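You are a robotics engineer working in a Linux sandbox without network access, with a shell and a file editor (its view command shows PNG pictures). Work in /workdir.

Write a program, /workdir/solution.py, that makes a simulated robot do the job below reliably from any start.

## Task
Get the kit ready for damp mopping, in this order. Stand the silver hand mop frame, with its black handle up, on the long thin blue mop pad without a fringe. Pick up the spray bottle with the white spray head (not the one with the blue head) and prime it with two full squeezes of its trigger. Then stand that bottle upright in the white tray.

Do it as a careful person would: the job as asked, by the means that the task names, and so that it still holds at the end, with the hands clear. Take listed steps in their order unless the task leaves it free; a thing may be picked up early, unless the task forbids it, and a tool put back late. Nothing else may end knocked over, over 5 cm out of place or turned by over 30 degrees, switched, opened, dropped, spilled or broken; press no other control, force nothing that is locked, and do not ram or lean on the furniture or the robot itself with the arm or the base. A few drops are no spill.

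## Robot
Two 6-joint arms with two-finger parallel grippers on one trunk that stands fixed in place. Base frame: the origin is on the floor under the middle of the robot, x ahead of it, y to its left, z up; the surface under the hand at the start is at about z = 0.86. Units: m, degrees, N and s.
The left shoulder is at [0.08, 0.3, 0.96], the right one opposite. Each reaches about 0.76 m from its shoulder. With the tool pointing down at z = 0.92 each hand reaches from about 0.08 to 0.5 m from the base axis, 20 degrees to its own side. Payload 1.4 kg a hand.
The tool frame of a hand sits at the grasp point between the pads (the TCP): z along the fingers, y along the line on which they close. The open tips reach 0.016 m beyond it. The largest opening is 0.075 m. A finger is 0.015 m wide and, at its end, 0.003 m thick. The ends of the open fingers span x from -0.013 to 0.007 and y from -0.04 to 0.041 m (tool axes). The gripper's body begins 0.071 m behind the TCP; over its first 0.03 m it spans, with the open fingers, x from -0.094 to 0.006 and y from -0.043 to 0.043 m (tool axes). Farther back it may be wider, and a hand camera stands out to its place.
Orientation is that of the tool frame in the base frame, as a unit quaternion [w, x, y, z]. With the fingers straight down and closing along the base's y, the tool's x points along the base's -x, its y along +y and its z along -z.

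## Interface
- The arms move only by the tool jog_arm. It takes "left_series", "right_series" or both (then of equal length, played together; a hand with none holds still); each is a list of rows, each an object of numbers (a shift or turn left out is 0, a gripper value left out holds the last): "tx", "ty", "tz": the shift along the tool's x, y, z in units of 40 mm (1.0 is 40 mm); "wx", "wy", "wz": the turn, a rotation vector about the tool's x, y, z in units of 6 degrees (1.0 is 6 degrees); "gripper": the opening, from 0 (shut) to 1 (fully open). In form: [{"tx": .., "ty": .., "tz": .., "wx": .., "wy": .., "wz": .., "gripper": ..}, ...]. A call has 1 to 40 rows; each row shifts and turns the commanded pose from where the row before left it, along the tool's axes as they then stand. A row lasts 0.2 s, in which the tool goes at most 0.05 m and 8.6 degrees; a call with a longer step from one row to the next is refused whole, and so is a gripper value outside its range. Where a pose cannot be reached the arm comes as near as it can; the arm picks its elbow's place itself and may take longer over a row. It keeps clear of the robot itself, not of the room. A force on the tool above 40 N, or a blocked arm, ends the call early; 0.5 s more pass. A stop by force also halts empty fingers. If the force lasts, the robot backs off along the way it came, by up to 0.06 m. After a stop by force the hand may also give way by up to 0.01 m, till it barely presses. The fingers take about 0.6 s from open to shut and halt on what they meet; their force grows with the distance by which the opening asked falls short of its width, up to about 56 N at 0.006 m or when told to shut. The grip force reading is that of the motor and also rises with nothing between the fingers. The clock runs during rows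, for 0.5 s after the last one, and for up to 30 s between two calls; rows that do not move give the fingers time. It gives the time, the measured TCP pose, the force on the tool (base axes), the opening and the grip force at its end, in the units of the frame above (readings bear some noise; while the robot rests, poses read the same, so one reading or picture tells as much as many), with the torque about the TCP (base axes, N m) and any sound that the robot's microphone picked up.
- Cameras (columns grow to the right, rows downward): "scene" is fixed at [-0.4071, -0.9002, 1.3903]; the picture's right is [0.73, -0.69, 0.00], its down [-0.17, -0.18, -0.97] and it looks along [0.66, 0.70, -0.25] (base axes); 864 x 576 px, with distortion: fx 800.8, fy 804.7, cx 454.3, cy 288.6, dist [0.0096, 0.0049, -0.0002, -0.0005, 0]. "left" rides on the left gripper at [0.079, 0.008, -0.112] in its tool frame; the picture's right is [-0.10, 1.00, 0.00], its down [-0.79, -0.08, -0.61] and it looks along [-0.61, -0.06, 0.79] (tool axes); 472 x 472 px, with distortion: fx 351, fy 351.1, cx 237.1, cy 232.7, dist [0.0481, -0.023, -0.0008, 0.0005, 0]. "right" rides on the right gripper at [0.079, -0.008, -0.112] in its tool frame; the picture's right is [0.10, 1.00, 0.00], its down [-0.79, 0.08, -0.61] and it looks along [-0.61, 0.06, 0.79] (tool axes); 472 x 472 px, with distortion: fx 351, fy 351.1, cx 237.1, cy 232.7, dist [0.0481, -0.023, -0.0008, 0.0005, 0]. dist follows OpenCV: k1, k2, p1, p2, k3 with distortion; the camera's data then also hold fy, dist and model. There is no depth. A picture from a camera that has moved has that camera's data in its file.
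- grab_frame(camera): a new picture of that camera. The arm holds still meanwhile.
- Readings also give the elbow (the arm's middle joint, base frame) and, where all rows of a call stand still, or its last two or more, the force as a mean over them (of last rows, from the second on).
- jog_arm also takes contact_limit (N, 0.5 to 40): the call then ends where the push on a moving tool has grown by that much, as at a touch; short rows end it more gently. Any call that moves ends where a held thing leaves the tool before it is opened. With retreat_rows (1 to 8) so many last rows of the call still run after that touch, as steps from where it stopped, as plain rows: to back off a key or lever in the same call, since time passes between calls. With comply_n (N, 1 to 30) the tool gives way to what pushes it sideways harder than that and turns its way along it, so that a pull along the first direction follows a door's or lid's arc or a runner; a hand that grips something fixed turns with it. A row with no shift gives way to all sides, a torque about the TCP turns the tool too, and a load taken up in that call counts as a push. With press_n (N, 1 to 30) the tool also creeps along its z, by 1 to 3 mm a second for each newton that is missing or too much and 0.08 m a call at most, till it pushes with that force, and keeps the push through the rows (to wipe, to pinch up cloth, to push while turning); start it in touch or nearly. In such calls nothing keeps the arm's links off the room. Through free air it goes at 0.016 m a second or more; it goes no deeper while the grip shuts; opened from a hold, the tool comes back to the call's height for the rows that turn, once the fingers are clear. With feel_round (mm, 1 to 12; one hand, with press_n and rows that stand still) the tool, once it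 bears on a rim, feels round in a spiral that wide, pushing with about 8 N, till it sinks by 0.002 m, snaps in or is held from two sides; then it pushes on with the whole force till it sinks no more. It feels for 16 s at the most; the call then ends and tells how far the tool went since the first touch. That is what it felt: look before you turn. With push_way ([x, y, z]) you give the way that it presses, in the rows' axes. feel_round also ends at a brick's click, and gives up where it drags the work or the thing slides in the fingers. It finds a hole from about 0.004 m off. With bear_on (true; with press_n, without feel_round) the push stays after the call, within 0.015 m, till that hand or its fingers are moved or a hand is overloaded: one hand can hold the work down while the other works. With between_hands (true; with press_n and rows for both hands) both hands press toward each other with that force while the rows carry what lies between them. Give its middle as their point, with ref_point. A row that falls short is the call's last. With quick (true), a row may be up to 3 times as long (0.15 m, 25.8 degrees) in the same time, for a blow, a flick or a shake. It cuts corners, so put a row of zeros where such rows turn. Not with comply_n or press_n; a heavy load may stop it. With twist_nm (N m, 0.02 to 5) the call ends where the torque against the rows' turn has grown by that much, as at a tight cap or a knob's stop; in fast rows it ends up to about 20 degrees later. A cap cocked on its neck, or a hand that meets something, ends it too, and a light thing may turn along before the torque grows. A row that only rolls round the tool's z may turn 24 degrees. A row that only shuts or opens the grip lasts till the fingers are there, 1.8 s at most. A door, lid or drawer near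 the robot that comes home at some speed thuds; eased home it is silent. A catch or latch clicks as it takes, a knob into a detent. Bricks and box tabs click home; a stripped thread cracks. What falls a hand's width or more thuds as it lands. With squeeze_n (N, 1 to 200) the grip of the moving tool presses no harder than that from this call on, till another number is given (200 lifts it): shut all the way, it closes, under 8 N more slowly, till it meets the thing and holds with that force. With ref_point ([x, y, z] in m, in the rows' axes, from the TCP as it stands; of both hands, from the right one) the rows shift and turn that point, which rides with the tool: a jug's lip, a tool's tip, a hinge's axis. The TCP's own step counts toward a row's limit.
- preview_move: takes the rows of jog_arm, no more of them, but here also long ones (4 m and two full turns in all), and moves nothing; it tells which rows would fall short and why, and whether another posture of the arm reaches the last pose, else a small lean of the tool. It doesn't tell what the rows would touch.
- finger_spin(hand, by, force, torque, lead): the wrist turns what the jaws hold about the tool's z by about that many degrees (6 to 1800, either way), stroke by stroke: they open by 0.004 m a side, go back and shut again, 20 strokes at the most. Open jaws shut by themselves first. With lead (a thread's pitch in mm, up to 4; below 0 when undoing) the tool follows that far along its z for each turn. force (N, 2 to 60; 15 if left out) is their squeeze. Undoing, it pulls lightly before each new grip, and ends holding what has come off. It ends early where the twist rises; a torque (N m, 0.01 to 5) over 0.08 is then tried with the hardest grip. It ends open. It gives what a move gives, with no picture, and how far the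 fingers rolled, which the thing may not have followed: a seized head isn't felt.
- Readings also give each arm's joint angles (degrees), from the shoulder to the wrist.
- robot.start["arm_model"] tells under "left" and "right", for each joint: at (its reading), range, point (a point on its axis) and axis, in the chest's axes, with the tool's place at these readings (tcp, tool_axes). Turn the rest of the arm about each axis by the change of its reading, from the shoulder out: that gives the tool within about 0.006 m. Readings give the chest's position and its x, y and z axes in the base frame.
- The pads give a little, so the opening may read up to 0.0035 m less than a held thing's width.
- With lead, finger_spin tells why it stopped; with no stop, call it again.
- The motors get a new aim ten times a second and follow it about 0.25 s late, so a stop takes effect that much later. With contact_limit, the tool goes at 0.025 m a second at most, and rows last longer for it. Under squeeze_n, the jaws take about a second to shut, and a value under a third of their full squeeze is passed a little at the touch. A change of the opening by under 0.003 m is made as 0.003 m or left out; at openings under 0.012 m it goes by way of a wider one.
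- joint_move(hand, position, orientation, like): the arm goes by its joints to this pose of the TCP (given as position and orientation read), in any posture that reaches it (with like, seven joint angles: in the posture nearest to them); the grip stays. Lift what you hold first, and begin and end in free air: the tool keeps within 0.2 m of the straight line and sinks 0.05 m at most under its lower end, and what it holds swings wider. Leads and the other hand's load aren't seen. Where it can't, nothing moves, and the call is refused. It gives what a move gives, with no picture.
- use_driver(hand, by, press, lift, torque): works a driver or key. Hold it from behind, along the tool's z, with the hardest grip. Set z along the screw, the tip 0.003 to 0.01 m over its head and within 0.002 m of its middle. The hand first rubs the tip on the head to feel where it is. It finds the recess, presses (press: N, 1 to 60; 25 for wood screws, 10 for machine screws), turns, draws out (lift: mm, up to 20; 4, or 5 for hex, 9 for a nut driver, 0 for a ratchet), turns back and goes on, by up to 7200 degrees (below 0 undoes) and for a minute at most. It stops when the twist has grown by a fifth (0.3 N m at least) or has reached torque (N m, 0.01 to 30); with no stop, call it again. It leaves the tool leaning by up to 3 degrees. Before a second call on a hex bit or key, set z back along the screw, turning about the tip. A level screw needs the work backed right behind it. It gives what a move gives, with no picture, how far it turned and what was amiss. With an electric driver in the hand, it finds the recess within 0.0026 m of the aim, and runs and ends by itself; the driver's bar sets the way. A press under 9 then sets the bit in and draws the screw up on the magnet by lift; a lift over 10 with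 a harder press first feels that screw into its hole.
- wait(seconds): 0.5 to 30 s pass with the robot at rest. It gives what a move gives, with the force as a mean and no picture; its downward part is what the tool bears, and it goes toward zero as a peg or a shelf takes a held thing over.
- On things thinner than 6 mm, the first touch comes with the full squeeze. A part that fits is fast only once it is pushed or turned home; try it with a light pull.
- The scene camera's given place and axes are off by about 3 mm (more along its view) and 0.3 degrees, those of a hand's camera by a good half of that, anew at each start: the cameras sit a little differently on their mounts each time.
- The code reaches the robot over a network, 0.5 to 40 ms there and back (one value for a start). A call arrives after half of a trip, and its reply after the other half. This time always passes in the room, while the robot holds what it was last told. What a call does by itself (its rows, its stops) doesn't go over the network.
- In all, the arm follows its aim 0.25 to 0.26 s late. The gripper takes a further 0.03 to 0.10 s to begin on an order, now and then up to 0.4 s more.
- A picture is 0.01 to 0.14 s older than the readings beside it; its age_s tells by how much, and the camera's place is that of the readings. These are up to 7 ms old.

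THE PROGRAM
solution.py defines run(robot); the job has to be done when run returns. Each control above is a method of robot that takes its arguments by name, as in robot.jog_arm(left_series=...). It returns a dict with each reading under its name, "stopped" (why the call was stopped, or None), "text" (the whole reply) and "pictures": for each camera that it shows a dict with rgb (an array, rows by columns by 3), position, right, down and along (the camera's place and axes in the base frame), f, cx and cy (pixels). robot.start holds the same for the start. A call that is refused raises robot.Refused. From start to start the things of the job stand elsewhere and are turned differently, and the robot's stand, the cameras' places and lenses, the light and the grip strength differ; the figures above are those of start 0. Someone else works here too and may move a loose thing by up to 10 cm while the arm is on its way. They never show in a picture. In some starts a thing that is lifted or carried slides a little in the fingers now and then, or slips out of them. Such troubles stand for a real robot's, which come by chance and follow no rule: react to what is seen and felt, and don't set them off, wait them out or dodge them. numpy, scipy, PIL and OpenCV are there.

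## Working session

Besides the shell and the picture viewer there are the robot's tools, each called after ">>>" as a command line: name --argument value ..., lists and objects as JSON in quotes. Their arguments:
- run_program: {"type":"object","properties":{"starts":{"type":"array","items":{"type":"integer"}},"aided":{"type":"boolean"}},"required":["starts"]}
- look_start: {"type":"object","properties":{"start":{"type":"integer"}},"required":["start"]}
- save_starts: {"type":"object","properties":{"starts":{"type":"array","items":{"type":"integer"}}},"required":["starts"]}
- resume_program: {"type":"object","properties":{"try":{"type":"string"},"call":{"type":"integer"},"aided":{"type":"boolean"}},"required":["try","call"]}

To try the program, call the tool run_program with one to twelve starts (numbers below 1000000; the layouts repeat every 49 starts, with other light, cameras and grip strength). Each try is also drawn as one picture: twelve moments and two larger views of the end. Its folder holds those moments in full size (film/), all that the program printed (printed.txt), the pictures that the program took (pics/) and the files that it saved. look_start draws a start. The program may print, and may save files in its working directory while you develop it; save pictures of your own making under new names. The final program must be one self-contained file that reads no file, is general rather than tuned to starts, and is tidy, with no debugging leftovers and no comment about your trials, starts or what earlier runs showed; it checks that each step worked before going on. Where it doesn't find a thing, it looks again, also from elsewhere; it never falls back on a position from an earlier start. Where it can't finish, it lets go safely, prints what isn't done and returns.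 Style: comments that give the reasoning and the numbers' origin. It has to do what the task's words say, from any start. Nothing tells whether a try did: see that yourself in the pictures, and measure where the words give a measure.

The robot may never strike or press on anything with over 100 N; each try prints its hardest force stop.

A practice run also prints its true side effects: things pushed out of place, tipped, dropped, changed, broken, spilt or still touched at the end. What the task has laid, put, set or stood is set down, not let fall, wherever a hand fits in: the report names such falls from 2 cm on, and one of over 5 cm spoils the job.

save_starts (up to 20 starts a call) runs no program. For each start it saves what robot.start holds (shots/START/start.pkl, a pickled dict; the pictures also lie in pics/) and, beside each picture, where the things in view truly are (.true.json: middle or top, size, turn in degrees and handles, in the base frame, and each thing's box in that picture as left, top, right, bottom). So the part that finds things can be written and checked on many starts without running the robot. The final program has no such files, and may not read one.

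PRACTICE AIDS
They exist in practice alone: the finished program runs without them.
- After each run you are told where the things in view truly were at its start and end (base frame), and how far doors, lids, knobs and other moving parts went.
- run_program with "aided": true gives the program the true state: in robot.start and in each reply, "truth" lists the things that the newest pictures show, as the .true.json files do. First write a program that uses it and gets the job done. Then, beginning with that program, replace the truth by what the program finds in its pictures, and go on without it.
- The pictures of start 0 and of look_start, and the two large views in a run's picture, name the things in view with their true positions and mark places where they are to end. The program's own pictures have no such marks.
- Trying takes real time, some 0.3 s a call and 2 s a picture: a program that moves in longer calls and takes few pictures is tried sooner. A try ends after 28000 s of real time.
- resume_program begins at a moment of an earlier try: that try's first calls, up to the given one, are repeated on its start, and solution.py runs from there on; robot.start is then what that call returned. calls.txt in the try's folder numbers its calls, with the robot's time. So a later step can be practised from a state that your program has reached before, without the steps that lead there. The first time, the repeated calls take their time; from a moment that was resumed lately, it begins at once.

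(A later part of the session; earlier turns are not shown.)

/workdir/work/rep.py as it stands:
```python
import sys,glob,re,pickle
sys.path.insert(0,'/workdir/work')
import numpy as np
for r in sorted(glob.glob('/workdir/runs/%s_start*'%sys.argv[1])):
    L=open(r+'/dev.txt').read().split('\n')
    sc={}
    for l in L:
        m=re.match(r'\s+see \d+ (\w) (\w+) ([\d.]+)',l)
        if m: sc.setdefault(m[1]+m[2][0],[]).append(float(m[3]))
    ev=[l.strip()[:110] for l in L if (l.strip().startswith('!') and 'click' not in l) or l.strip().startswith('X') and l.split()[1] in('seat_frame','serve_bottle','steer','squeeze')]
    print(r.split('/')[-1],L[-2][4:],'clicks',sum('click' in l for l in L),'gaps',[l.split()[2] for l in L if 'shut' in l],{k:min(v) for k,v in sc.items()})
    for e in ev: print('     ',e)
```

>>> run_program --starts '[25,119,143,21]' --aided true

```text
start 25: the program ran to its end; ended at 178 s after 94 calls; force stops 0; side effects: none; picture: runs/019_start25/film.png
truly, at the start (base frame, m): hand mop frame middle [0.44, -0.26, 0.902], turned -90.0 degrees; damp mop pad middle [0.6, -0.26, 0.865], its own corners [[0.539, -0.061, 0.865], [0.526, -0.454, 0.865], [0.661, -0.459, 0.865], [0.674, -0.066, 0.865]], 100% lying open; disinfectant spray bottle middle [0.55, 0.06, 0.975], turned -90.0 degrees; trigger middle [0.55, 0.097, 1.094], turned to -0.0 degrees (shut 0.0, open 20.0); soaking tray middle [0.476, 0.389, 0.895], turned -167.0 degrees; high absorbency mop pad middle [0.75, 0.32, 0.871], its own corners [[0.673, 0.517, 0.871], [0.687, 0.118, 0.871], [0.827, 0.123, 0.871], [0.813, 0.522, 0.871]], 100% lying open; glove drawer middle [0.54, -0.507, 0.719], slid to 0.0 (shut 0.0, open 0.4); spray head middle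 [0.55, 0.071, 1.011], turned -90.0 degrees
truly, at the end (base frame, m): hand mop frame middle [0.599, -0.263, 0.912], turned -92.0 degrees; damp mop pad middle [0.6, -0.261, 0.865], its own corners [[0.539, -0.062, 0.865], [0.525, -0.456, 0.865], [0.66, -0.46, 0.865], [0.674, -0.067, 0.865]], 100% lying open; disinfectant spray bottle middle [0.477, 0.372, 0.979], turned 167.0 degrees; trigger middle [0.514, 0.364, 1.098], turned to -0.0 degrees (shut 0.0, open 20.0); soaking tray middle [0.476, 0.389, 0.895], turned -167.0 degrees; spray head middle [0.488, 0.37, 1.015], turned 167.0 degrees
truly, parts that move: trigger turns from 0 (shut) to 20 (open) degrees: -0 at the start, -0 to 20 on the way, -0 at the end; glove drawer slides from 0 (shut) to 400 (open) mm: 0 at the start, 0 to 0 on the way, 0 at the end; brush drawer slides from 0 (shut) to 400 (open) mm: 0 at the start, 0 to 0 on the way, 0 at the end
Done: the frame stands on the pad, and the primed bottle in the tray.

start 119: the program ran to its end; ended at 172 s after 94 calls; force stops 0; side effects: none; picture: runs/019_start119/film.png
truly, at the start (base frame, m): hand mop frame middle [0.424, -0.362, 0.902], turned -83.0 degrees; damp mop pad middle [0.6, -0.46, 0.865], its own corners [[0.539, -0.261, 0.865], [0.526, -0.654, 0.865], [0.661, -0.659, 0.865], [0.674, -0.266, 0.865]], 100% lying open; disinfectant spray bottle middle [0.55, -0.14, 0.975], turned -90.0 degrees; trigger middle [0.55, -0.103, 1.094], turned to -0.0 degrees (shut 0.0, open 20.0); soaking tray middle [0.431, 0.198, 0.895], turned 3.0 degrees; glove drawer middle [0.54, -0.707, 0.719], slid to 0.0 (shut 0.0, open 0.4); measuring jug middle [0.72, 0.53, 0.932], turned 110.0 degrees; high absorbency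 mop pad middle [0.75, 0.12, 0.871], its own corners [[0.673, 0.317, 0.871], [0.687, -0.082, 0.871], [0.827, -0.077, 0.871], [0.813, 0.322, 0.871]], 100% lying open
truly, at the end (base frame, m): hand mop frame middle [0.6, -0.45, 0.912], turned -94.0 degrees; damp mop pad middle [0.598, -0.458, 0.865], its own corners [[0.537, -0.259, 0.865], [0.524, -0.653, 0.865], [0.659, -0.657, 0.865], [0.672, -0.264, 0.865]], 100% lying open; disinfectant spray bottle middle [0.41, 0.202, 0.979], turned 165.0 degrees; trigger middle [0.446, 0.193, 1.098], turned to -0.0 degrees (shut 0.0, open 20.0); soaking tray middle [0.431, 0.198, 0.895], turned 3.0 degrees; spray head middle [0.421, 0.199, 1.015], turned 165.0 degrees
truly, parts that move: trigger turns from 0 (shut) to 20 (open) degrees: -0 at the start, -0 to 20 on the way, -0 at the end; glove drawer slides from 0 (shut) to 400 (open) mm: 0 at the start, 0 to 0 on the way, 0 at the end; brush drawer slides from 0 (shut) to 400 (open) mm: 0 at the start, 0 to 0 on the way, 0 at the end
Done: the frame stands on the pad, and the primed bottle in the tray.

start 143: the program ran to its end; ended at 183 s after 99 calls; force stops 0; side effects: none; picture: runs/019_start143/film.png
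truly, at the start (base frame, m): hand mop frame middle [0.501, -0.271, 0.902], turned 84.0 degrees; damp mop pad middle [0.65, -0.21, 0.865], its own corners [[0.589, -0.011, 0.865], [0.576, -0.404, 0.865], [0.711, -0.409, 0.865], [0.724, -0.016, 0.865]], 100% lying open; disinfectant spray bottle middle [0.6, 0.11, 0.975], turned -90.0 degrees; trigger middle [0.6, 0.147, 1.094], turned to -0.0 degrees (shut 0.0, open 20.0); soaking tray middle [0.551, 0.425, 0.895], turned 13.0 degrees; glove drawer middle [0.59, -0.457, 0.719], slid to 0.0 (shut 0.0, open 0.4); brush drawer middle [0.59, 0.1, 0.719], slid to 0.0 (shut 0.0, open 0.4); spray head middle [0.6, 0.121, 1.011], turned -90.0 degrees
truly, at the end (base frame, m): hand mop frame middle [0.652, -0.21, 0.912], turned 89.0 degrees; damp mop pad middle [0.65, -0.212, 0.865], its own corners [[0.59, -0.012, 0.865], [0.575, -0.406, 0.865], [0.71, -0.411, 0.865], [0.725, -0.017, 0.865]], 100% lying open; disinfectant spray bottle middle [0.532, 0.438, 0.979], turned 180.0 degrees; trigger middle [0.569, 0.438, 1.098], turned to -0.0 degrees (shut 0.0, open 20.0); soaking tray middle [0.551, 0.425, 0.895], turned 13.0 degrees; spray head middle [0.543, 0.438, 1.015], turned 180.0 degrees
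truly, parts that move: trigger turns from 0 (shut) to 20 (open) degrees: -0 at the start, -0 to 20 on the way, -0 at the end; glove drawer slides from 0 (shut) to 400 (open) mm: 0 at the start, 0 to 0 on the way, 0 at the end; brush drawer slides from 0 (shut) to 400 (open) mm: 0 at the start, 0 to 0 on the way, 0 at the end; trigger turns from 0 (shut) to 20 (open) degrees: -0 at the start, -0 to -0 on the way, -0 at the end; trigger turns from 0 (shut) to 20 (open) degrees: -0 at the start, -0 to -0 on the way, -0 at the end
Done: the frame stands on the pad, and the primed bottle in the tray.

start 21: the program ran to its end; ended at 570 s after 294 calls; force stops 0; side effects: none; picture: runs/019_start21/film.png
truly, at the start (base frame, m): hand mop frame middle [0.424, -0.362, 0.902], turned -83.0 degrees; damp mop pad middle [0.6, -0.46, 0.865], its own corners [[0.539, -0.261, 0.865], [0.526, -0.654, 0.865], [0.661, -0.659, 0.865], [0.674, -0.266, 0.865]], 100% lying open; disinfectant spray bottle middle [0.55, -0.14, 0.975], turned -90.0 degrees; trigger middle [0.55, -0.103, 1.094], turned to -0.0 degrees (shut 0.0, open 20.0); soaking tray middle [0.431, 0.198, 0.895], turned 3.0 degrees; glove drawer middle [0.54, -0.707, 0.719], slid to 0.0 (shut 0.0, open 0.4); measuring jug middle [0.72, 0.53, 0.932], turned 110.0 degrees; high absorbency mop pad middle [0.75, 0.12, 0.871], its own corners [[0.673, 0.317, 0.871], [0.687, -0.082, 0.871], [0.827, -0.077, 0.871], [0.813, 0.322, 0.871]], 100% lying open
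truly, at the end (base frame, m): hand mop frame middle [0.606, -0.459, 0.912], turned -95.0 degrees; damp mop pad middle [0.597, -0.456, 0.865], its own corners [[0.536, -0.257, 0.865], [0.523, -0.651, 0.865], [0.658, -0.655, 0.865], [0.671, -0.262, 0.865]], 100% lying open; disinfectant spray bottle middle [0.505, -0.106, 0.975], turned 157.0 degrees; trigger middle [0.54, -0.12, 1.094], turned to -0.0 degrees (shut 0.0, open 20.0); soaking tray middle [0.431, 0.198, 0.895], turned 3.0 degrees; spray head middle [0.516, -0.11, 1.011], turned 157.0 degrees
truly, parts that move: trigger turns from 0 (shut) to 20 (open) degrees: -0 at the start, -0 to 20 on the way, -0 at the end; glove drawer slides from 0 (shut) to 400 (open) mm: 0 at the start, 0 to 0 on the way, 0 at the end; brush drawer slides from 0 (shut) to 400 (open) mm: 0 at the start, 0 to 0 on the way, 0 at the end
Looking again, since the left hand cannot reach [ 0.5  -0.1   1.22]
Looking again, since the left hand cannot reach [ 0.5  -0.1   1.22]
Looking again, since the left hand cannot reach [ 0.5  -0.1   1.22]
Priming: the bottle has moved, or the hand pushes it
Looking again, since the tray does not stay in one place
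Looking again, since the left hand cannot reach [ 0.52 -0.11  1.23]
Looking again, since the left hand cannot reach [ 0.52 -0.11  1.23]
Looking again, since the left hand cannot reach [ 0.51 -0.11  1.23]
Not done: the bottle does not stand in the tray; it has had 2 of 2 squeezes.
```

```bash
cd /workdir; python3 work/rep.py 019
```

```text
019_start119 calls 94 t 169.0 cpu 33 pics 31 clicks 2 gaps ['0.0212', '0.0319', '0.0231', '0.0491', '0.0494'] {'sf': 0.47, 'sp': 0.29, 'sb': 0.44, 'rf': 0.48, 'st': 0.46, 'rb': 0.41, 'lb': 0.49}
019_start143 calls 99 t 180.5 cpu 36 pics 33 clicks 2 gaps ['0.0216', '0.0321', '0.0232', '0.0489', '0.0489'] {'sf': 0.53, 'sp': 0.55, 'sb': 0.51, 'rf': 0.42, 'st': 0.49, 'rb': 0.41, 'lb': 0.52}
019_start21 calls 294 t 570.4 cpu 86 pics 77 clicks 2 gaps ['0.0214', '0.032', '0.023', '0.023', '0.023', '0.023', '0.0493', '0.049', '0.023', '0.023', '0.023'] {'sf': 0.5, 'sp': 0.52, 'sb': 0.4, 'rf': 0.44, 'st': 0.48, 'rb': 0.41, 'lb': 0.5, 'lt': 0.25, 'rt': 0.32}
      X serve_bottle Trouble('the left hand cannot reach [ 0.5  -0.1   1.22]')
      X serve_bottle Trouble('the left hand cannot reach [ 0.5  -0.1   1.22]')
      X serve_bottle Trouble('the left hand cannot reach [ 0.5  -0.1   1.22]')
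      X steer Trouble('the bottle has moved, or the hand pushes it')
      X serve_bottle Trouble('the tray does not stay in one place')
      X serve_bottle Trouble('the left hand cannot reach [ 0.52 -0.11  1.23]')
      X serve_bottle Trouble('the left hand cannot reach [ 0.52 -0.11  1.23]')
      X serve_bottle Trouble('the left hand cannot reach [ 0.51 -0.11  1.23]')
019_start25 calls 94 t 174.9 cpu 34 pics 31 clicks 2 gaps ['0.0211', '0.0315', '0.0234', '0.0494', '0.0494'] {'sf': 0.5, 'sp': 0.53, 'sb': 0.47, 'rf': 0.45, 'st': 0.5, 'rb': 0.4, 'lb': 0.46}
```

```bash
cd /workdir; ls; ls work work/src; wc -l work/src/*; cat work/src/00_head* work/src/10_geom*
```

```text
pics
runs
shots
solution.py
start0
work
work:
__pycache__
arm.py
build.py
cam.py
core.py
data.py
dev.py
devrun.py
fit_bottle.png
fit_frame.png
fit_pad.png
fit_tray.png
fitshape.py
kin.py
logmont.py
m1.png
m2.png
mont.py
probe1.py
rep.py
src
t1.py
t2.py
t3.py
t4.py
t5.py
t6.py
t7.py
viz.py

work/src:
00_head.py
10_geom.py
20_shapes.py
30_vision.py
40_plans.py
50_job.py
   16 work/src/00_head.py
  244 work/src/10_geom.py
   98 work/src/20_shapes.py
  200 work/src/30_vision.py
  119 work/src/40_plans.py
  380 work/src/50_job.py
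 1057 total
"""Stand the mop frame on its pad, prime the spray bottle and stand it in the tray."""
import itertools
import math

import cv2
import numpy as np
from scipy.spatial import ConvexHull
from scipy.spatial.transform import Rotation

COUNTER = 0.86


class Trouble(Exception):
    """A step did not go as planned; the job looks afresh and tries again."""


# ---------------------------------------------------------------------------
# Poses are 4 x 4 matrices in the base frame; angles are in degrees.
# ---------------------------------------------------------------------------

def shift(x=0.0, y=0.0, z=0.0):
    pose = np.eye(4)
    pose[:3, 3] = x, y, z
    return pose


def turn(axis, angle):
    i, j = {"x": (1, 2), "y": (2, 0), "z": (0, 1)}[axis]
    pose = np.eye(4)
    pose[i, i] = pose[j, j] = math.cos(math.radians(angle))
    pose[j, i] = math.sin(math.radians(angle))
    pose[i, j] = -pose[j, i]
    return pose


def screw(step):
    """The pose of a shift and a rotation vector (radians), six numbers in all."""
    pose = shift(*step[:3])
    pose[:3, :3] = Rotation.from_rotvec(step[3:]).as_matrix()
    return pose


def unscrew(pose):
    return np.r_[pose[:3, 3], Rotation.from_matrix(pose[:3, :3]).as_rotvec()]


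def between(a, b):
    """Pose b as seen from pose a."""
    return np.linalg.inv(a) @ b


def apart(a, b):
    """The distance and the angle between two poses."""
    step = unscrew(between(a, b))
    return np.linalg.norm(step[:3]), math.degrees(np.linalg.norm(step[3:]))


def place(pose, points):
    return np.asarray(points) @ pose[:3, :3].T + pose[:3, 3]


def standing(x, y, heading, z=COUNTER):
    return shift(x, y, z) @ turn("z", heading)


def heading_of(pose):
    return math.degrees(math.atan2(pose[1, 0], pose[0, 0]))


def lean_of(pose):
    return math.degrees(math.acos(min(1.0, pose[2, 2])))


def upright(pose, height):
    """A seen pose put straight on the counter, keeping the place of its point at that height."""
    return standing(*place(pose, (0, 0, height))[:2], heading_of(pose))


def aimed(heading, pitch, roll=0.0):
    """A tool that points along the heading and by pitch below the level.

    Without roll the fingers close sideways and the camera hangs below them.
    """
    return turn("z", heading) @ turn("y", 90 + pitch) @ turn("z", roll)


def back(distance):
    return shift(z=-distance)


# ---------------------------------------------------------------------------
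# The arms. Lengths and ranges are those of robot.start["arm_model"], with the
# joints in the order base, shoulder, elbow, wrist pitch, wrist yaw, roll.
# ---------------------------------------------------------------------------

BASE = {"left": np.array([0.06, 0.3, 0.96]), "right": np.array([0.06, -0.3, 0.96])}
SHOULDER, UPPER_ARM, FOREARM, WRIST = 0.02, 0.264, 0.2522, 0.074
CRANK = 13.77  # the elbow's reading when the arm is stretched straight
HAND = np.array([0.0445, 0.0, 0.166])  # from the wrist's yaw joint to the TCP, tool axes
LOWEST = np.array([-140, -88, 2, -88, -88, -118])
HIGHEST = np.array([140, 118, 175, 88, 88, 118])
STIFFNESS = np.array([80, 80, 80, 10, 10, 10])  # N m per radian, measured by the sag under a load


def pose_of(side, joints):
    base, shoulder, elbow, pitch, yaw, roll = joints
    slopes = np.radians([shoulder, shoulder + elbow - CRANK, shoulder + elbow + pitch])
    links = np.array([UPPER_ARM, FOREARM, WRIST])
    return (shift(*BASE[side]) @ turn("z", base)
            @ shift(SHOULDER + links @ np.sin(slopes), 0, links @ np.cos(slopes))
            @ turn("y", shoulder + elbow + pitch - 90) @ aimed(yaw, 0, roll) @ shift(*HAND))


def joints_of(side, pose):
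    """The joint angles for a pose, elbow up; None where the arm is too short."""
    x, y, z = pose[:3, 3] - pose[:3, :3] @ HAND - BASE[side]
    base = math.degrees(math.atan2(y, x))
    wrist = turn("z", -base) @ pose @ turn("y", -90)
    slope = math.atan2(-wrist[2, 0], wrist[0, 0])
    yaw = math.asin(np.clip(wrist[1, 0], -1, 1))
    roll = math.atan2(-wrist[1, 2], wrist[1, 1])
    out = math.hypot(x, y) - SHOULDER - WRIST * math.cos(slope)
    up = z + WRIST * math.sin(slope)
    cosine = (out ** 2 + up ** 2 - UPPER_ARM ** 2 - FOREARM ** 2) / (2 * UPPER_ARM * FOREARM)
    if abs(cosine) > 1:
        return None
    bend = math.acos(cosine)
    shoulder = math.atan2(out, up) - math.atan2(FOREARM * math.sin(bend), UPPER_ARM + FOREARM * cosine)
    shoulder, elbow, slope, yaw, roll = np.degrees([shoulder, bend, slope, yaw, roll]) + [0, CRANK, 0, 0, 0]
    return np.array([base, shoulder, elbow, slope + 90 - shoulder - elbow, yaw, roll])


def leeway(side, *poses):
    """Degrees left to the nearest joint limit in the worst of the poses; negative if out of reach.

    The elbow's bend counts a third, since it runs out fast near full stretch.
    """
    least = 90.0
    for pose in poses:
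        joints = joints_of(side, pose)
        if joints is None:
            return -90.0
        least = min(least, *(joints - LOWEST), *(HIGHEST - joints), (joints[2] - CRANK) / 3)
    return least


def against_sag(side, pose, load):
    """The pose to command so that the soft joints sag into the given one under a load (N)."""
    joints = joints_of(side, pose)
    if not load or joints is None:
        return pose
    levers = np.array([pose_of(side, joints + nudge)[2, 3] - pose_of(side, joints - nudge)[2, 3]
                       for nudge in np.eye(6) / 2]) / math.radians(1)
    return pose_of(side, joints + np.degrees(load * levers / STIFFNESS))


def drawn_in(side, pose, distance=0.08):
    """The pose pulled level toward the arm's base, from where the arm can swing freely."""
    out = (pose[:3, 3] - pose[:3, :3] @ HAND - BASE[side])[:2]
    return shift(*(-distance * out / np.linalg.norm(out))) @ pose


class Arm:
    """One arm. It keeps track of the commanded pose, from which the rows of jog_arm count."""

    def __init__(self, robot, side):
        self.robot, self.side = robot, side
        self.reply = robot.start
        self.forget()

    def forget(self):
        """Start afresh from the measured pose, as the robot does after a stop."""
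        self.command = self.goal = self.pose
        self.queue, self.load, self.trim = [], 0.0, np.zeros(3)

    @property
    def pose(self):
        w, x, y, z = self.reply[self.side + "_orientation"]
        return screw(np.r_[self.reply[self.side + "_position"], Rotation.from_quat([x, y, z, w]).as_rotvec()])

    @property
    def gap(self):
        return self.reply[self.side + "_finger_gap"]

    def plan(self, goal=None, load=None, swing=False, step=0.03, trim=None):
        """Add a leg that starts and ends gently: straight, or with swing evenly in the joints.

        The load is the weight that the hand bears at the leg's end, step the longest row.
        """
        start, side = self.goal, self.side
        goal = start if goal is None else goal
        load = self.load if load is None else load
        if trim is None:
            trim = np.zeros(3) if swing else self.trim
        if leeway(side, goal) < 0:
            self.cancel()
            raise Trouble(f"the {side} hand cannot reach {goal[:3, 3].round(2)}")
        first, last = joints_of(side, start), joints_of(side, goal)
        way = unscrew(between(start, goal))

        def command(part):
            pose = pose_of(side, first + part * (last - first)) if swing else start @ screw(part * way)
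            pose = against_sag(side, pose, self.load + part * (load - self.load))
            return shift(*(self.trim + part * (trim - self.trim))) @ pose

        for count in itertools.count(1):
            parts = np.arange(count + 1) / count
            poses = [command(part) for part in parts ** 2 * (3 - 2 * parts)]
            steps = np.array([apart(a, b) for a, b in zip(poses, poses[1:])])
            if (steps < [step, 7.5]).all():  # a row may turn 8.6 degrees
                break
            if count > 80:
                self.cancel()
                raise Trouble(f"the {side} arm has no smooth way to {goal[:3, 3].round(2)}")
        if not self.queue:
            self.before = self.goal, self.load, self.trim
        self.queue += poses[1:]
        self.goal, self.load, self.trim = goal, load, trim
        return self

    def cancel(self):
        """Drop the legs that are planned but not yet run."""
        if self.queue:
            self.goal, self.load, self.trim = self.before
            self.queue = []

    def play(self, grip=None):
        """Run the planned legs. A stop is trouble, and so is falling short, unless the fingers
        are at work: then a held thing may keep the hand a few degrees off its aim."""
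        queue, self.queue = self.queue, []
        for first in range(0, len(queue), 40):
            rows = []
            for pose in queue[first:first + 40]:
                step = unscrew(between(self.command, pose))
                row = dict(zip(("tx", "ty", "tz", "wx", "wy", "wz"),
                               map(float, np.r_[step[:3] / 0.04, np.degrees(step[3:]) / 6])))
                rows.append(row if grip is None else {**row, "gripper": grip})
                self.command = pose
            self.reply = self.robot.jog_arm(**{self.side + "_series": rows})
            if self.reply["stopped"] or (grip is None and "out of reach" in self.reply["text"]):
                self.forget()
                raise Trouble(self.reply["stopped"] or f"the {self.side} arm fell short")

    def move(self, goal=None, grip=None, **how):
        self.plan(goal, **how).play(grip)

    def settle(self, within=0.0015):
        """Friction leaves the tool some millimetres off its goal: lead the command by the miss."""
        for _ in range(3):
            miss = self.goal[:3, 3] - self.pose[:3, 3]
            if np.linalg.norm(miss) < within:
                break
            self.move(trim=np.clip(self.trim + 0.8 * miss, -0.02, 0.02))

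    def fingers(self, opening):
        """Set the opening (0 to 1) during the planned legs, and give it a second more."""
        self.queue += (self.queue or [self.command])[-1:] * 5
        self.play(opening)
```

```bash
cd /workdir; cat work/src/20_shapes* work/src/30_vision*
```

```text
# ---------------------------------------------------------------------------
# The things' shapes, as convex parts, with sizes measured in calibrated pictures.
# Each has its origin under its middle, z up, and x along its length or nozzle.
# ---------------------------------------------------------------------------

class Part:
    """A convex part. Its outline is tested at so many points against edges of its tone."""

    def __init__(self, corners, samples=0, tone="any"):
        self.corners, self.samples, self.tone = np.array(corners, float), samples, tone
        hull = ConvexHull(self.corners)
        self.planes = hull.equations
        face, corner = np.nonzero(hull.neighbors > np.arange(len(self.planes))[:, None])
        self.sides = face, hull.neighbors[face, corner]
        self.ends = [self.corners[hull.simplices[face, (corner + k) % 3]] for k in (1, 2)]

    def rim(self, eye):
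        """Points spread over the outline seen from the eye, and the outline's direction at each."""
        facing = self.planes[:, :3] @ eye + self.planes[:, 3] > 0
        left, right = facing[self.sides[0]], facing[self.sides[1]]
        start, end = (ends[left != right] for ends in self.ends)
        if not len(start):
            return np.zeros((0, 3)), np.zeros((0, 3))
        across = np.cross(start - eye, end - eye)
        # All edges run the same way round, so that inside and outside can be told apart.
        sense = np.sign(across @ (self.corners.mean(0) - eye))[:, None]
        lengths = np.linalg.norm(across, axis=1) / np.linalg.norm(start + end - 2 * eye, axis=1)
        at = np.interp((np.arange(self.samples) + 0.5) / self.samples,
                       np.r_[0, lengths.cumsum() / lengths.sum()], np.arange(len(start) + 1))
        edge = at.astype(int)
        return start[edge] + (at - edge)[:, None] * (end - start)[edge], (sense * (end - start))[edge]

    def hides(self, eye, points):
        """Which points lie in or behind the part."""
        height = self.planes[:, :3] @ eye + self.planes[:, 3] + 0.0003
        rate = (points - eye) @ self.planes[:, :3].T
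        cut = -height / np.where(rate == 0, 1e-12, rate)
        return np.where(rate < 0, cut, 0).max(1) < np.where(rate >= 0, cut, 1).min(1).clip(None, 1)


def lathe(*rings):
    """The corners of a round body about z, from (radius, height) pairs."""
    angles = np.radians(np.arange(0, 360, 15))
    return [(r * math.cos(a), r * math.sin(a), h) for r, h in rings for a in angles]


def prism(half_width, *profile):
    """The corners of a flat body, from the (x, z) pairs of its side view."""
    return [(x, y, z) for x, z in profile for y in (-half_width, half_width)]


def rounded(half_length, half_width, radius, *heights):
    """The corners of an oblong with rounded corners, at each of the heights."""
    angles = np.radians(np.arange(0, 91, 15))
    return [(i * (half_length - radius + radius * math.cos(a)), j * (half_width - radius + radius * math.sin(a)), h)
            for h in heights for i in (-1, 1) for j in (-1, 1) for a in angles]


def tube(radius, *path):
    """The corners of a round bar through the (x, z) points."""
    ball = lathe(*((radius * math.cos(a), radius * math.sin(a)) for a in np.radians(np.arange(-75, 76, 30))))
    return [np.add(corner, (x, 0, z)) for x, z in path for corner in ball]


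BOTTLE = [  # body, collar, stem, head, nozzle, and the trigger's two halves
    Part(lathe((0.039, 0), (0.0435, 0.006), (0.0435, 0.128), (0.037, 0.15), (0.017, 0.2), (0.014, 0.212)), 110),
    Part(lathe((0.017, 0.212), (0.017, 0.231)), 36),
    Part(lathe((0.009, 0.231), (0.009, 0.252)), 14),
    Part(prism(0.0115, (-0.034, 0.25), (-0.031, 0.269), (-0.01, 0.277), (0.011, 0.276),
               (0.045, 0.2715), (0.045, 0.256)), 60),
    Part(place(shift(z=0.2645) @ turn("y", 90), lathe((0.008, 0.045), (0.008, 0.056))), 10),
    Part(prism(0.0055, (0.0285, 0.255), (0.0355, 0.255), (0.039, 0.232), (0.032, 0.231)), 14),
    Part(prism(0.0055, (0.039, 0.233), (0.032, 0.232), (0.043, 0.206), (0.048, 0.208)), 20),
]
FRAME = [  # plate and handle bar; at each end a cap, a bend and a post
    Part(prism(0.042, (-0.207, 0), (-0.207, 0.012), (0.207, 0.012), (0.207, 0)), 40),
    Part(tube(0.0106, (-0.0545, 0.074), (0.0545, 0.074)), 50, "dark"),
] + [part for end in (-1, 1) for part in (
    Part(prism(0.043, *((end * x, z) for x in (0.207, 0.2185) for z in (0.002, 0.012))), 30, "yellow"),
    Part(tube(0.0106, (end * 0.0545, 0.074), (end * 0.0705, 0.06)), 12, "dark"),
    Part(place(shift(end * 0.0705), lathe((0.0106, 0.012), (0.0106, 0.06))), 24, "dark"),
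)]
PAD = [Part(rounded(0.216, 0.073, 0.03, 0.002, 0.012) + rounded(0.225, 0.035, 0.01, 0.002, 0.012), 160, "blue")]
TRAY = [  # the rim's outer and inner edge, and the wall
    Part(rounded(0.186, 0.121, 0.034, 0.067, 0.07), 100),
    Part(rounded(0.176, 0.111, 0.024, 0.0705, 0.0707), 70),
    Part(rounded(0.179, 0.114, 0.027, 0.067) + rounded(0.169, 0.104, 0.023, 0), 60),
]


def gripper(gap):
    """The fingers and the gripper's body, in tool axes."""
    finger = [(x, y, 0.016) for x in (-0.008, 0.007) for y in (0, 0.003)] + [
        (x, y, -0.06) for x in (-0.07, 0.006) for y in (0, 0.03)]
    body = list(itertools.product((-0.094, 0.006), (-0.07, 0.07), (-0.06, -0.09)))
    return [Part(np.add(finger, (0, gap / 2, 0)) * (1, side, 1)) for side in (-1, 1)] + [Part(body)]


# ---------------------------------------------------------------------------
# Seeing: a thing's pose is the one at which its outline lies best on the picture's edges.
# ---------------------------------------------------------------------------

BINS = 12  # edge directions told apart in half a turn


class View:
    """A picture, with its camera and with the distances to its edges."""

    def __init__(self, picture, tool=None, gap=0.0):
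        self.picture = picture
        self.eye = np.array(picture["position"])
        self.axes = np.array([picture["right"], picture["down"], picture["along"]])
        self.shade = np.log(cv2.GaussianBlur(picture["rgb"].astype(np.float32), (0, 0), 1.0) + 20)
        self.open = np.zeros(self.shade.shape[:2], np.uint8)
        self.open[2:-2, 2:-2] = 1
        self.maps = {}
        # How far the camera may be from its given place (m, degrees), and about which point it may be turned.
        if tool is None:
            self.pivot, slack = shift(*self.eye), (0.003, 0.3)
        else:
            self.pivot, slack = shift(*tool[:3, 3]), (0.007, 2.5)
            self.cover(gripper(gap), tool, 6)  # the camera's mount may be off by that much
        self.slack = np.repeat([slack[0], math.radians(slack[1])], 3)

    def pixels(self, points):
        """Column and row of points in the base frame; far outside for those behind the lens."""
        camera = self.picture
        x, y, z = np.moveaxis((points - self.eye) @ self.axes.T, -1, 0)
        z = np.maximum(z, 1e-3)
        x, y = (x / z).clip(-9, 9), (y / z).clip(-9, 9)
        k1, k2, p1, p2, k3 = camera["dist"]
        square = np.minimum(x * x + y * y, 1.5)
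        gain = 1 + square * (k1 + square * (k2 + square * k3))
        return np.stack([camera["f"] * (x * gain + 2 * p1 * x * y + p2 * (square + 2 * x * x)) + camera["cx"],
                         camera["fy"] * (y * gain + 2 * p2 * x * y + p1 * (square + 2 * y * y)) + camera["cy"]], -1)

    def cells(self, points):
        """The rows and columns at which points show; those outside the picture fall on its border."""
        height, width = self.open.shape
        column, row = np.moveaxis(np.rint(self.pixels(points)).clip(0, [width - 1, height - 1]).astype(int), -1, 0)
        return row, column

    def cover(self, shape, pose, margin):
        """Take a shape and a margin of pixels out of the picture, so that its edges pass for no other's."""
        for part in shape:
            hull = cv2.convexHull(self.pixels(place(pose, part.corners)).astype(np.int32))
            cv2.fillConvexPoly(self.open, hull, 0)
            cv2.polylines(self.open, [hull], True, 0, 2 * margin + 1)

    def slopes(self, tone):
        """The picture's gradient for a tone, scaled so that 1 is just an edge.

        Logarithms and their differences make the light's strength and cast drop out.
        """
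        red, green, blue = np.moveaxis(self.shade, -1, 0)
        light = (red + green + blue) / 3
        if tone == "any":
            layers = [light, cv2.GaussianBlur(blue - red, (0, 0), 0.8)]
        else:
            layers = [{"dark": -light, "blue": (blue - red).clip(0, 0.3),
                       "yellow": (np.minimum(red, green + 0.25) - blue).clip(0.5, 1.1)}[tone]]
        slopes = np.array([[cv2.Sobel(layer, cv2.CV_32F, *way) / 8 for way in ((1, 0), (0, 1))] for layer in layers])
        if tone != "any":
            return slopes[0] / 0.045
        sizes = np.hypot(slopes[:, 0], slopes[:, 1])
        grain = np.maximum(3.5 * np.median(sizes, axis=(1, 2)), 0.006)[:, None, None]
        return np.where(sizes[0] / grain[0] > sizes[1] / grain[1], slopes[0] / grain[0], slopes[1] / grain[1])

    def distances(self, tone):
        """For each edge direction, the distance from every pixel to the nearest such edge.

        Where edges crowd, as in a fringe, any outline would fit, so distances there are stretched.
        """
        if tone not in self.maps:
            dx, dy = self.slopes(tone)
            edges = cv2.Canny(*((100 * d).clip(-3e4, 3e4).astype(np.int16) for d in (dx, dy)), 80, 140, L2gradient=True)
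            count = BINS if tone == "any" else 2 * BINS  # a tone has an inside and an outside
            way = np.arctan2(dy, dx) * BINS / np.pi
            maps = []
            for k in range(count):
                near = np.abs((way - k + count / 2) % count - count / 2) < 1.1
                plain = np.minimum(cv2.distanceTransform(np.uint8(~(near & (edges > 0))), cv2.DIST_L2, 5), 200)
                stretch = np.maximum(6 / cv2.blur(plain + 0.1, (31, 31)), 1)
                maps.append((plain + 0.5) * stretch - 0.5)
            self.maps[tone] = np.array(maps)
        return self.maps[tone]


class Outline:
    """The points of a shape's outline that a view shows when the shape is near this pose."""

    def __init__(self, view, shape, pose):
        self.view = view
        eye = place(np.linalg.inv(pose), view.eye)
        rims = [part.rim(eye) for part in shape]
        points, ways = (np.concatenate(both) for both in zip(*rims))
        owner = np.repeat(np.arange(len(shape)), [len(rim[0]) for rim in rims])
        shown = np.ones(len(points), bool)
        for k, part in enumerate(shape):
            shown &= (owner == k) | ~part.hides(eye, points)
        self.points, ways, owner = points[shown], ways[shown], owner[shown]
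        way = view.pixels(place(pose, self.points + 0.01 * ways)) - view.pixels(place(pose, self.points))
        self.inward = np.rint(np.arctan2(way[:, 0], -way[:, 1]) * BINS / np.pi).astype(int)
        self.tones = np.array([shape[k].tone for k in owner])

    def gaps(self, poses):
        """For each pose and point: the pixels to a fitting edge, and whether the point is in sight."""
        view = self.view
        row, column = view.cells(self.points @ poses[:, :3, :3].transpose(0, 2, 1) + poses[:, None, :3, 3])
        gaps = np.zeros(row.shape, np.float32)
        for tone in set(self.tones):
            maps, own = view.distances(tone), self.tones == tone
            gaps[:, own] = maps[self.inward[own] % len(maps), row[:, own], column[:, own]]
        return gaps, view.open[row, column]

    def match(self, poses, blur):
        """The share of the points in sight that lie on edges; few points in sight count for less."""
        gaps, seen = self.gaps(poses)
        return (seen / (1 + (gaps / blur) ** 2)).sum(1) / (seen.sum(1) + 0.15 * len(self.points) + 1)


def screws(steps):
    poses = np.tile(np.eye(4), (len(steps), 1, 1))
    poses[:, :3, 3] = steps[:, :3]
    poses[:, :3, :3] = Rotation.from_rotvec(steps[:, 3:]).as_matrix()
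    return poses


class Search:
    """The search for a shape round a guess.

    A sample has nine numbers: the thing's shift in x and y, its turn about its own upright
    axis, and the six of the camera's error, the latter in units of their expected size. The doubt
    is the part of that error which the guess does not hold already.
    """

    def __init__(self, view, shape, guess, doubt=1.0):
        self.view, self.shape, self.guess, self.slack = view, shape, guess, doubt * view.slack
        self.random = np.random.default_rng(0)

    def poses(self, samples):
        view = self.view
        things = self.guess @ screws(np.outer(np.radians(samples[:, 2]), [0, 0, 0, 0, 0, 1]))
        things[:, :2, 3] += samples[:, :2]
        return view.pivot @ screws(samples[:, 3:] * self.slack) @ np.linalg.inv(view.pivot) @ things

    def rank(self, middle, samples, blur):
        """The samples and their worth, best first. A large camera error costs a little."""
        outline = Outline(self.view, self.shape, self.poses(middle[None])[0])
        worth = outline.match(self.poses(samples), blur) - 0.005 * (samples[:, 3:] ** 2).sum(1)
        order = np.argsort(-worth)
        return samples[order], worth[order]

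    def climb(self, mean, cover, blurs):
        """Sample ever more closely round the best samples; gives their worth, mean and covariance."""
        for blur in blurs:
            samples, worth = self.rank(mean, self.random.multivariate_normal(mean, cover, 300), blur)
            cover = 0.3 * cover + 0.7 * (samples[:30] - mean).T @ (samples[:30] - mean) / 30
            mean = samples[:30].mean(0)
        return worth[:30].mean(), mean, cover

    def best(self, stray, swivel):
        """The best pose within the stray (m, in x and y) and the swivel (degrees), and its match."""
        # An outline's points hold for some 10 degrees of view, so the range is cut into such cells.
        span = np.r_[np.broadcast_to(stray, 2), swivel]
        distance = np.linalg.norm(self.guess[:3, 3] - self.view.eye)
        counts = np.ceil(span / [0.07 * distance, 0.07 * distance, 10]).clip(1).astype(int)
        half = span / counts
        found = []
        for cell in np.ndindex(*counts):
            middle = np.r_[half * (2 * np.array(cell) + 1) - span, np.zeros(6)]
            if self.view.open[self.view.cells(place(self.poses(middle[None])[0], sketch(self.shape)))].any():
                count = max(250, 3000 // counts.prod())
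                samples = middle + np.c_[self.random.uniform(-half, half, (count, 3)), self.random.normal(size=(count, 6))]
                samples, worth = self.rank(middle, samples, 8)
                found += zip(worth[:count // 250], samples)
        if not found:
            return self.guess, 0.0
        cover = np.diag(np.r_[half / 3, np.full(6, 0.7)] ** 2)
        rough = [self.climb(sample, cover, (7, 6, 5, 4, 3.5)) for _, sample in sorted(found, key=lambda f: -f[0])[:10]]
        fine = [self.climb(mean, 2 * cover, np.geomspace(3.5, 1.5, 12))
                for _, mean, cover in sorted(rough, key=lambda f: -f[0])[:3]]
        pose = self.poses(max(fine, key=lambda f: f[0])[1][None])
        return pose[0], Outline(self.view, self.shape, pose[0]).match(pose, 1.5)[0]


def sketch(shape):
    """A few dozen points that mark the room a shape takes."""
    corners = np.concatenate([part.corners for part in shape])
    return corners[::len(corners) // 40]


def has_white_head(view, bottle):
    """The other bottle's head is blue; in a white one blue and red stay close in any light."""
    red, _, blue = view.shade[view.cells(place(bottle, [(x, 0, 0.264) for x in (-0.02, 0, 0.02)]))].T
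    return np.median(blue - red) < 0.25
```

```bash
cd /workdir; cat work/src/40_plans*
```

```text
# ---------------------------------------------------------------------------
# Where to grip and where to carry. A grip is the tool's pose as seen from the thing.
# ---------------------------------------------------------------------------

HANDLE, COLLAR, HEAD = 0.074, 0.2215, 0.264  # heights of the places that are gripped
WEIGHT = {"frame": 4.7, "bottle": 7.7}  # N
PAD_TOP, TRAY_FLOOR = 0.01, 0.004
HALF_SIZE = {"pad": (0.225, 0.073), "tray": (0.186, 0.121), "frame": (0.22, 0.043)}
BOTTLE_RADIUS = 0.0435
OVER_RIM = 0.095  # the tray's rim is 0.07 high, and a loaded arm may be 0.015 lower than meant
LONGEST_LEAD = 0.066  # an arm that sags about 0.08 m below its command counts as blocked

# The trigger's front and the collar's back are 0.062 apart, and 0.048 when it is squeezed home.
# The right hand comes from the side and shuts on both, so the squeeze does not push the bottle.
# It points 10 degrees up, which keeps the broad roots of its fingers 0.008 m below the left hand's.
PINCH = shift(0.015, 0, 0.22) @ aimed(90, -10) @ back(0.006)


def handle_grip(pitch):
    """Across the frame's handle bar, slanting down from the robot's side."""
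    return shift(z=HANDLE) @ aimed(-90, pitch, -90)


def collar_grip(slant):
    """Level on the bottle's collar, from behind it and by the slant to one side."""
    return shift(z=COLLAR) @ aimed(-slant, 0) @ back(0.005)


def head_grip(pitch):
    """On the spray head from behind and above, which leaves collar and trigger to the other hand."""
    return shift(z=HEAD) @ aimed(0, pitch)


def ease(side, tool, standoff):
    """The leeway of a grip with its way in and a lift; more than 12 degrees is no better."""
    return min(12, leeway(side, tool, tool @ back(standoff), shift(z=0.04) @ tool))


def overload(tool):
    """By how many millimetres the left arm would sag too far with the bottle."""
    return 1000 * max(0, apart(tool, against_sag("left", tool, WEIGHT["bottle"]))[0] - LONGEST_LEAD)


def clear_way(things, start, end):
    """Whether the bottle's foot keeps 0.03 m off the pad and the tray, or at least as far as it is."""
    spots = start[:3, 3] + np.linspace(0, 1, 5)[:, None] * (end - start)[:3, 3]
    for name in ("pad", "tray"):
        beyond = np.abs(place(np.linalg.inv(things[name]), spots)[:, :2]) - HALF_SIZE[name]
        room = np.linalg.norm(beyond.clip(0), axis=1) - BOTTLE_RADIUS
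        if room[-1] < 0.03 or room.min() < min(0.03, room[0] - 0.002):
            return False
    return True


def plan_handle(frame, pad):
    """The steepest grip with which the right hand reaches both the frame and the pad."""
    def worth(pitch):
        return min(9, *(ease("right", pose @ handle_grip(pitch), 0.1) for pose in (frame, pad))) + pitch / 100
    return handle_grip(max(range(15, 51, 5), key=worth))


def plan_hold(bottle):
    """The left hand's best grip on the head, after its leeway. Flat grips crowd the right hand and count for less."""
    room, pitch = max((ease("left", bottle @ head_grip(pitch), 0.08) - (25 - pitch) / 3, pitch) for pitch in (15, 20, 25))
    return room, head_grip(pitch)


def plan_turn(bottle, things, nearest, sides):
    """The hand, grip and new stand with which the bottle is turned for the left hand to hold.

    Where one turn cannot do that, the plan brings the nozzle as near to straight ahead as it can.
    """
    # Up to 50 degrees of slant the fingers miss the trigger; from the front it passes between them.
    picks = [(side, collar_grip(slant), 0.1 * min(abs(slant), 60), ease(side, bottle @ collar_grip(slant), 0.09))
             for side in sides for slant in (*range(-50, 51, 5), 180)]
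    picks = [pick for pick in picks if pick[3] > 3]
    x, y = bottle[:2, 3]
    spots = [spot for spot in itertools.product(np.arange(max(x, nearest), nearest - 0.001, -0.02), y + 0.02 * np.arange(-6, 9))
             if clear_way(things, bottle, standing(*spot, 0))]
    stands = [standing(*spot, heading) for spot in spots for heading in (-90, -60, -40, *range(-25, 26, 5), 40, 60, 90)]
    merits = [max(plan_hold(stand)[0], -10) - 0.05 * abs(heading_of(stand)) - 15 * apart(stand, bottle)[0] for stand in stands]
    best, plan = -math.inf, None
    for k in np.argsort(merits)[::-1]:
        if merits[k] + 6 < best:
            break
        for side, grip, cost, room in picks:
            room = min(room, ease(side, stands[k] @ grip, 0.07))
            if room > 3 and merits[k] + room / 2 - cost > best:
                best, plan = merits[k] + room / 2 - cost, (side, grip, stands[k])
    if plan is None:
        raise Trouble("no hand can turn the bottle where it stands")
    return plan


def plan_priming(bottle, things, grip):
    """Where to hold the bottle so that both hands are at ease: low, where the counter is free."""
    def worth(pose):
        low = pose[2, 3] < COUNTER + OVER_RIM / 2
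        if low and not clear_way(things, bottle, pose):
            return -math.inf
        pinch = pose @ PINCH
        room = min(12, leeway("left", pose @ grip), leeway("right", pinch, pinch @ back(0.09), drawn_in("right", pinch @ back(0.09))))
        return room + 4 * low - overload(pose @ grip) - 10 * apart(pose, bottle)[0]
    return max((standing(x, y, heading, COUNTER + lift) for x in (0.42, 0.44, 0.47) for y in np.arange(-0.1, 0.19, 0.02)
                for heading in range(-25, 1, 5) for lift in (0.045, OVER_RIM)), key=worth)


def plan_stand(tray, grip):
    """The bottle's stand in the tray: near the middle, and easy for the loaded left arm."""
    def worth(stand):
        high = shift(z=OVER_RIM) @ stand @ grip
        along, across = between(tray, stand)[:2, 3]
        return (min(ease("left", stand @ grip, 0.08), leeway("left", high)) - overload(high)
                - 20 * abs(along) - 100 * abs(across) - 0.02 * abs(heading_of(stand) + 10))
    return max((standing(*place(tray, (along, across, 0))[:2], heading, COUNTER + TRAY_FLOOR)
                for along in (-0.08, -0.04, 0, 0.04, 0.08) for across in (-0.02, 0, 0.02)
                for heading in range(-45, 46, 15)), key=worth)
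```

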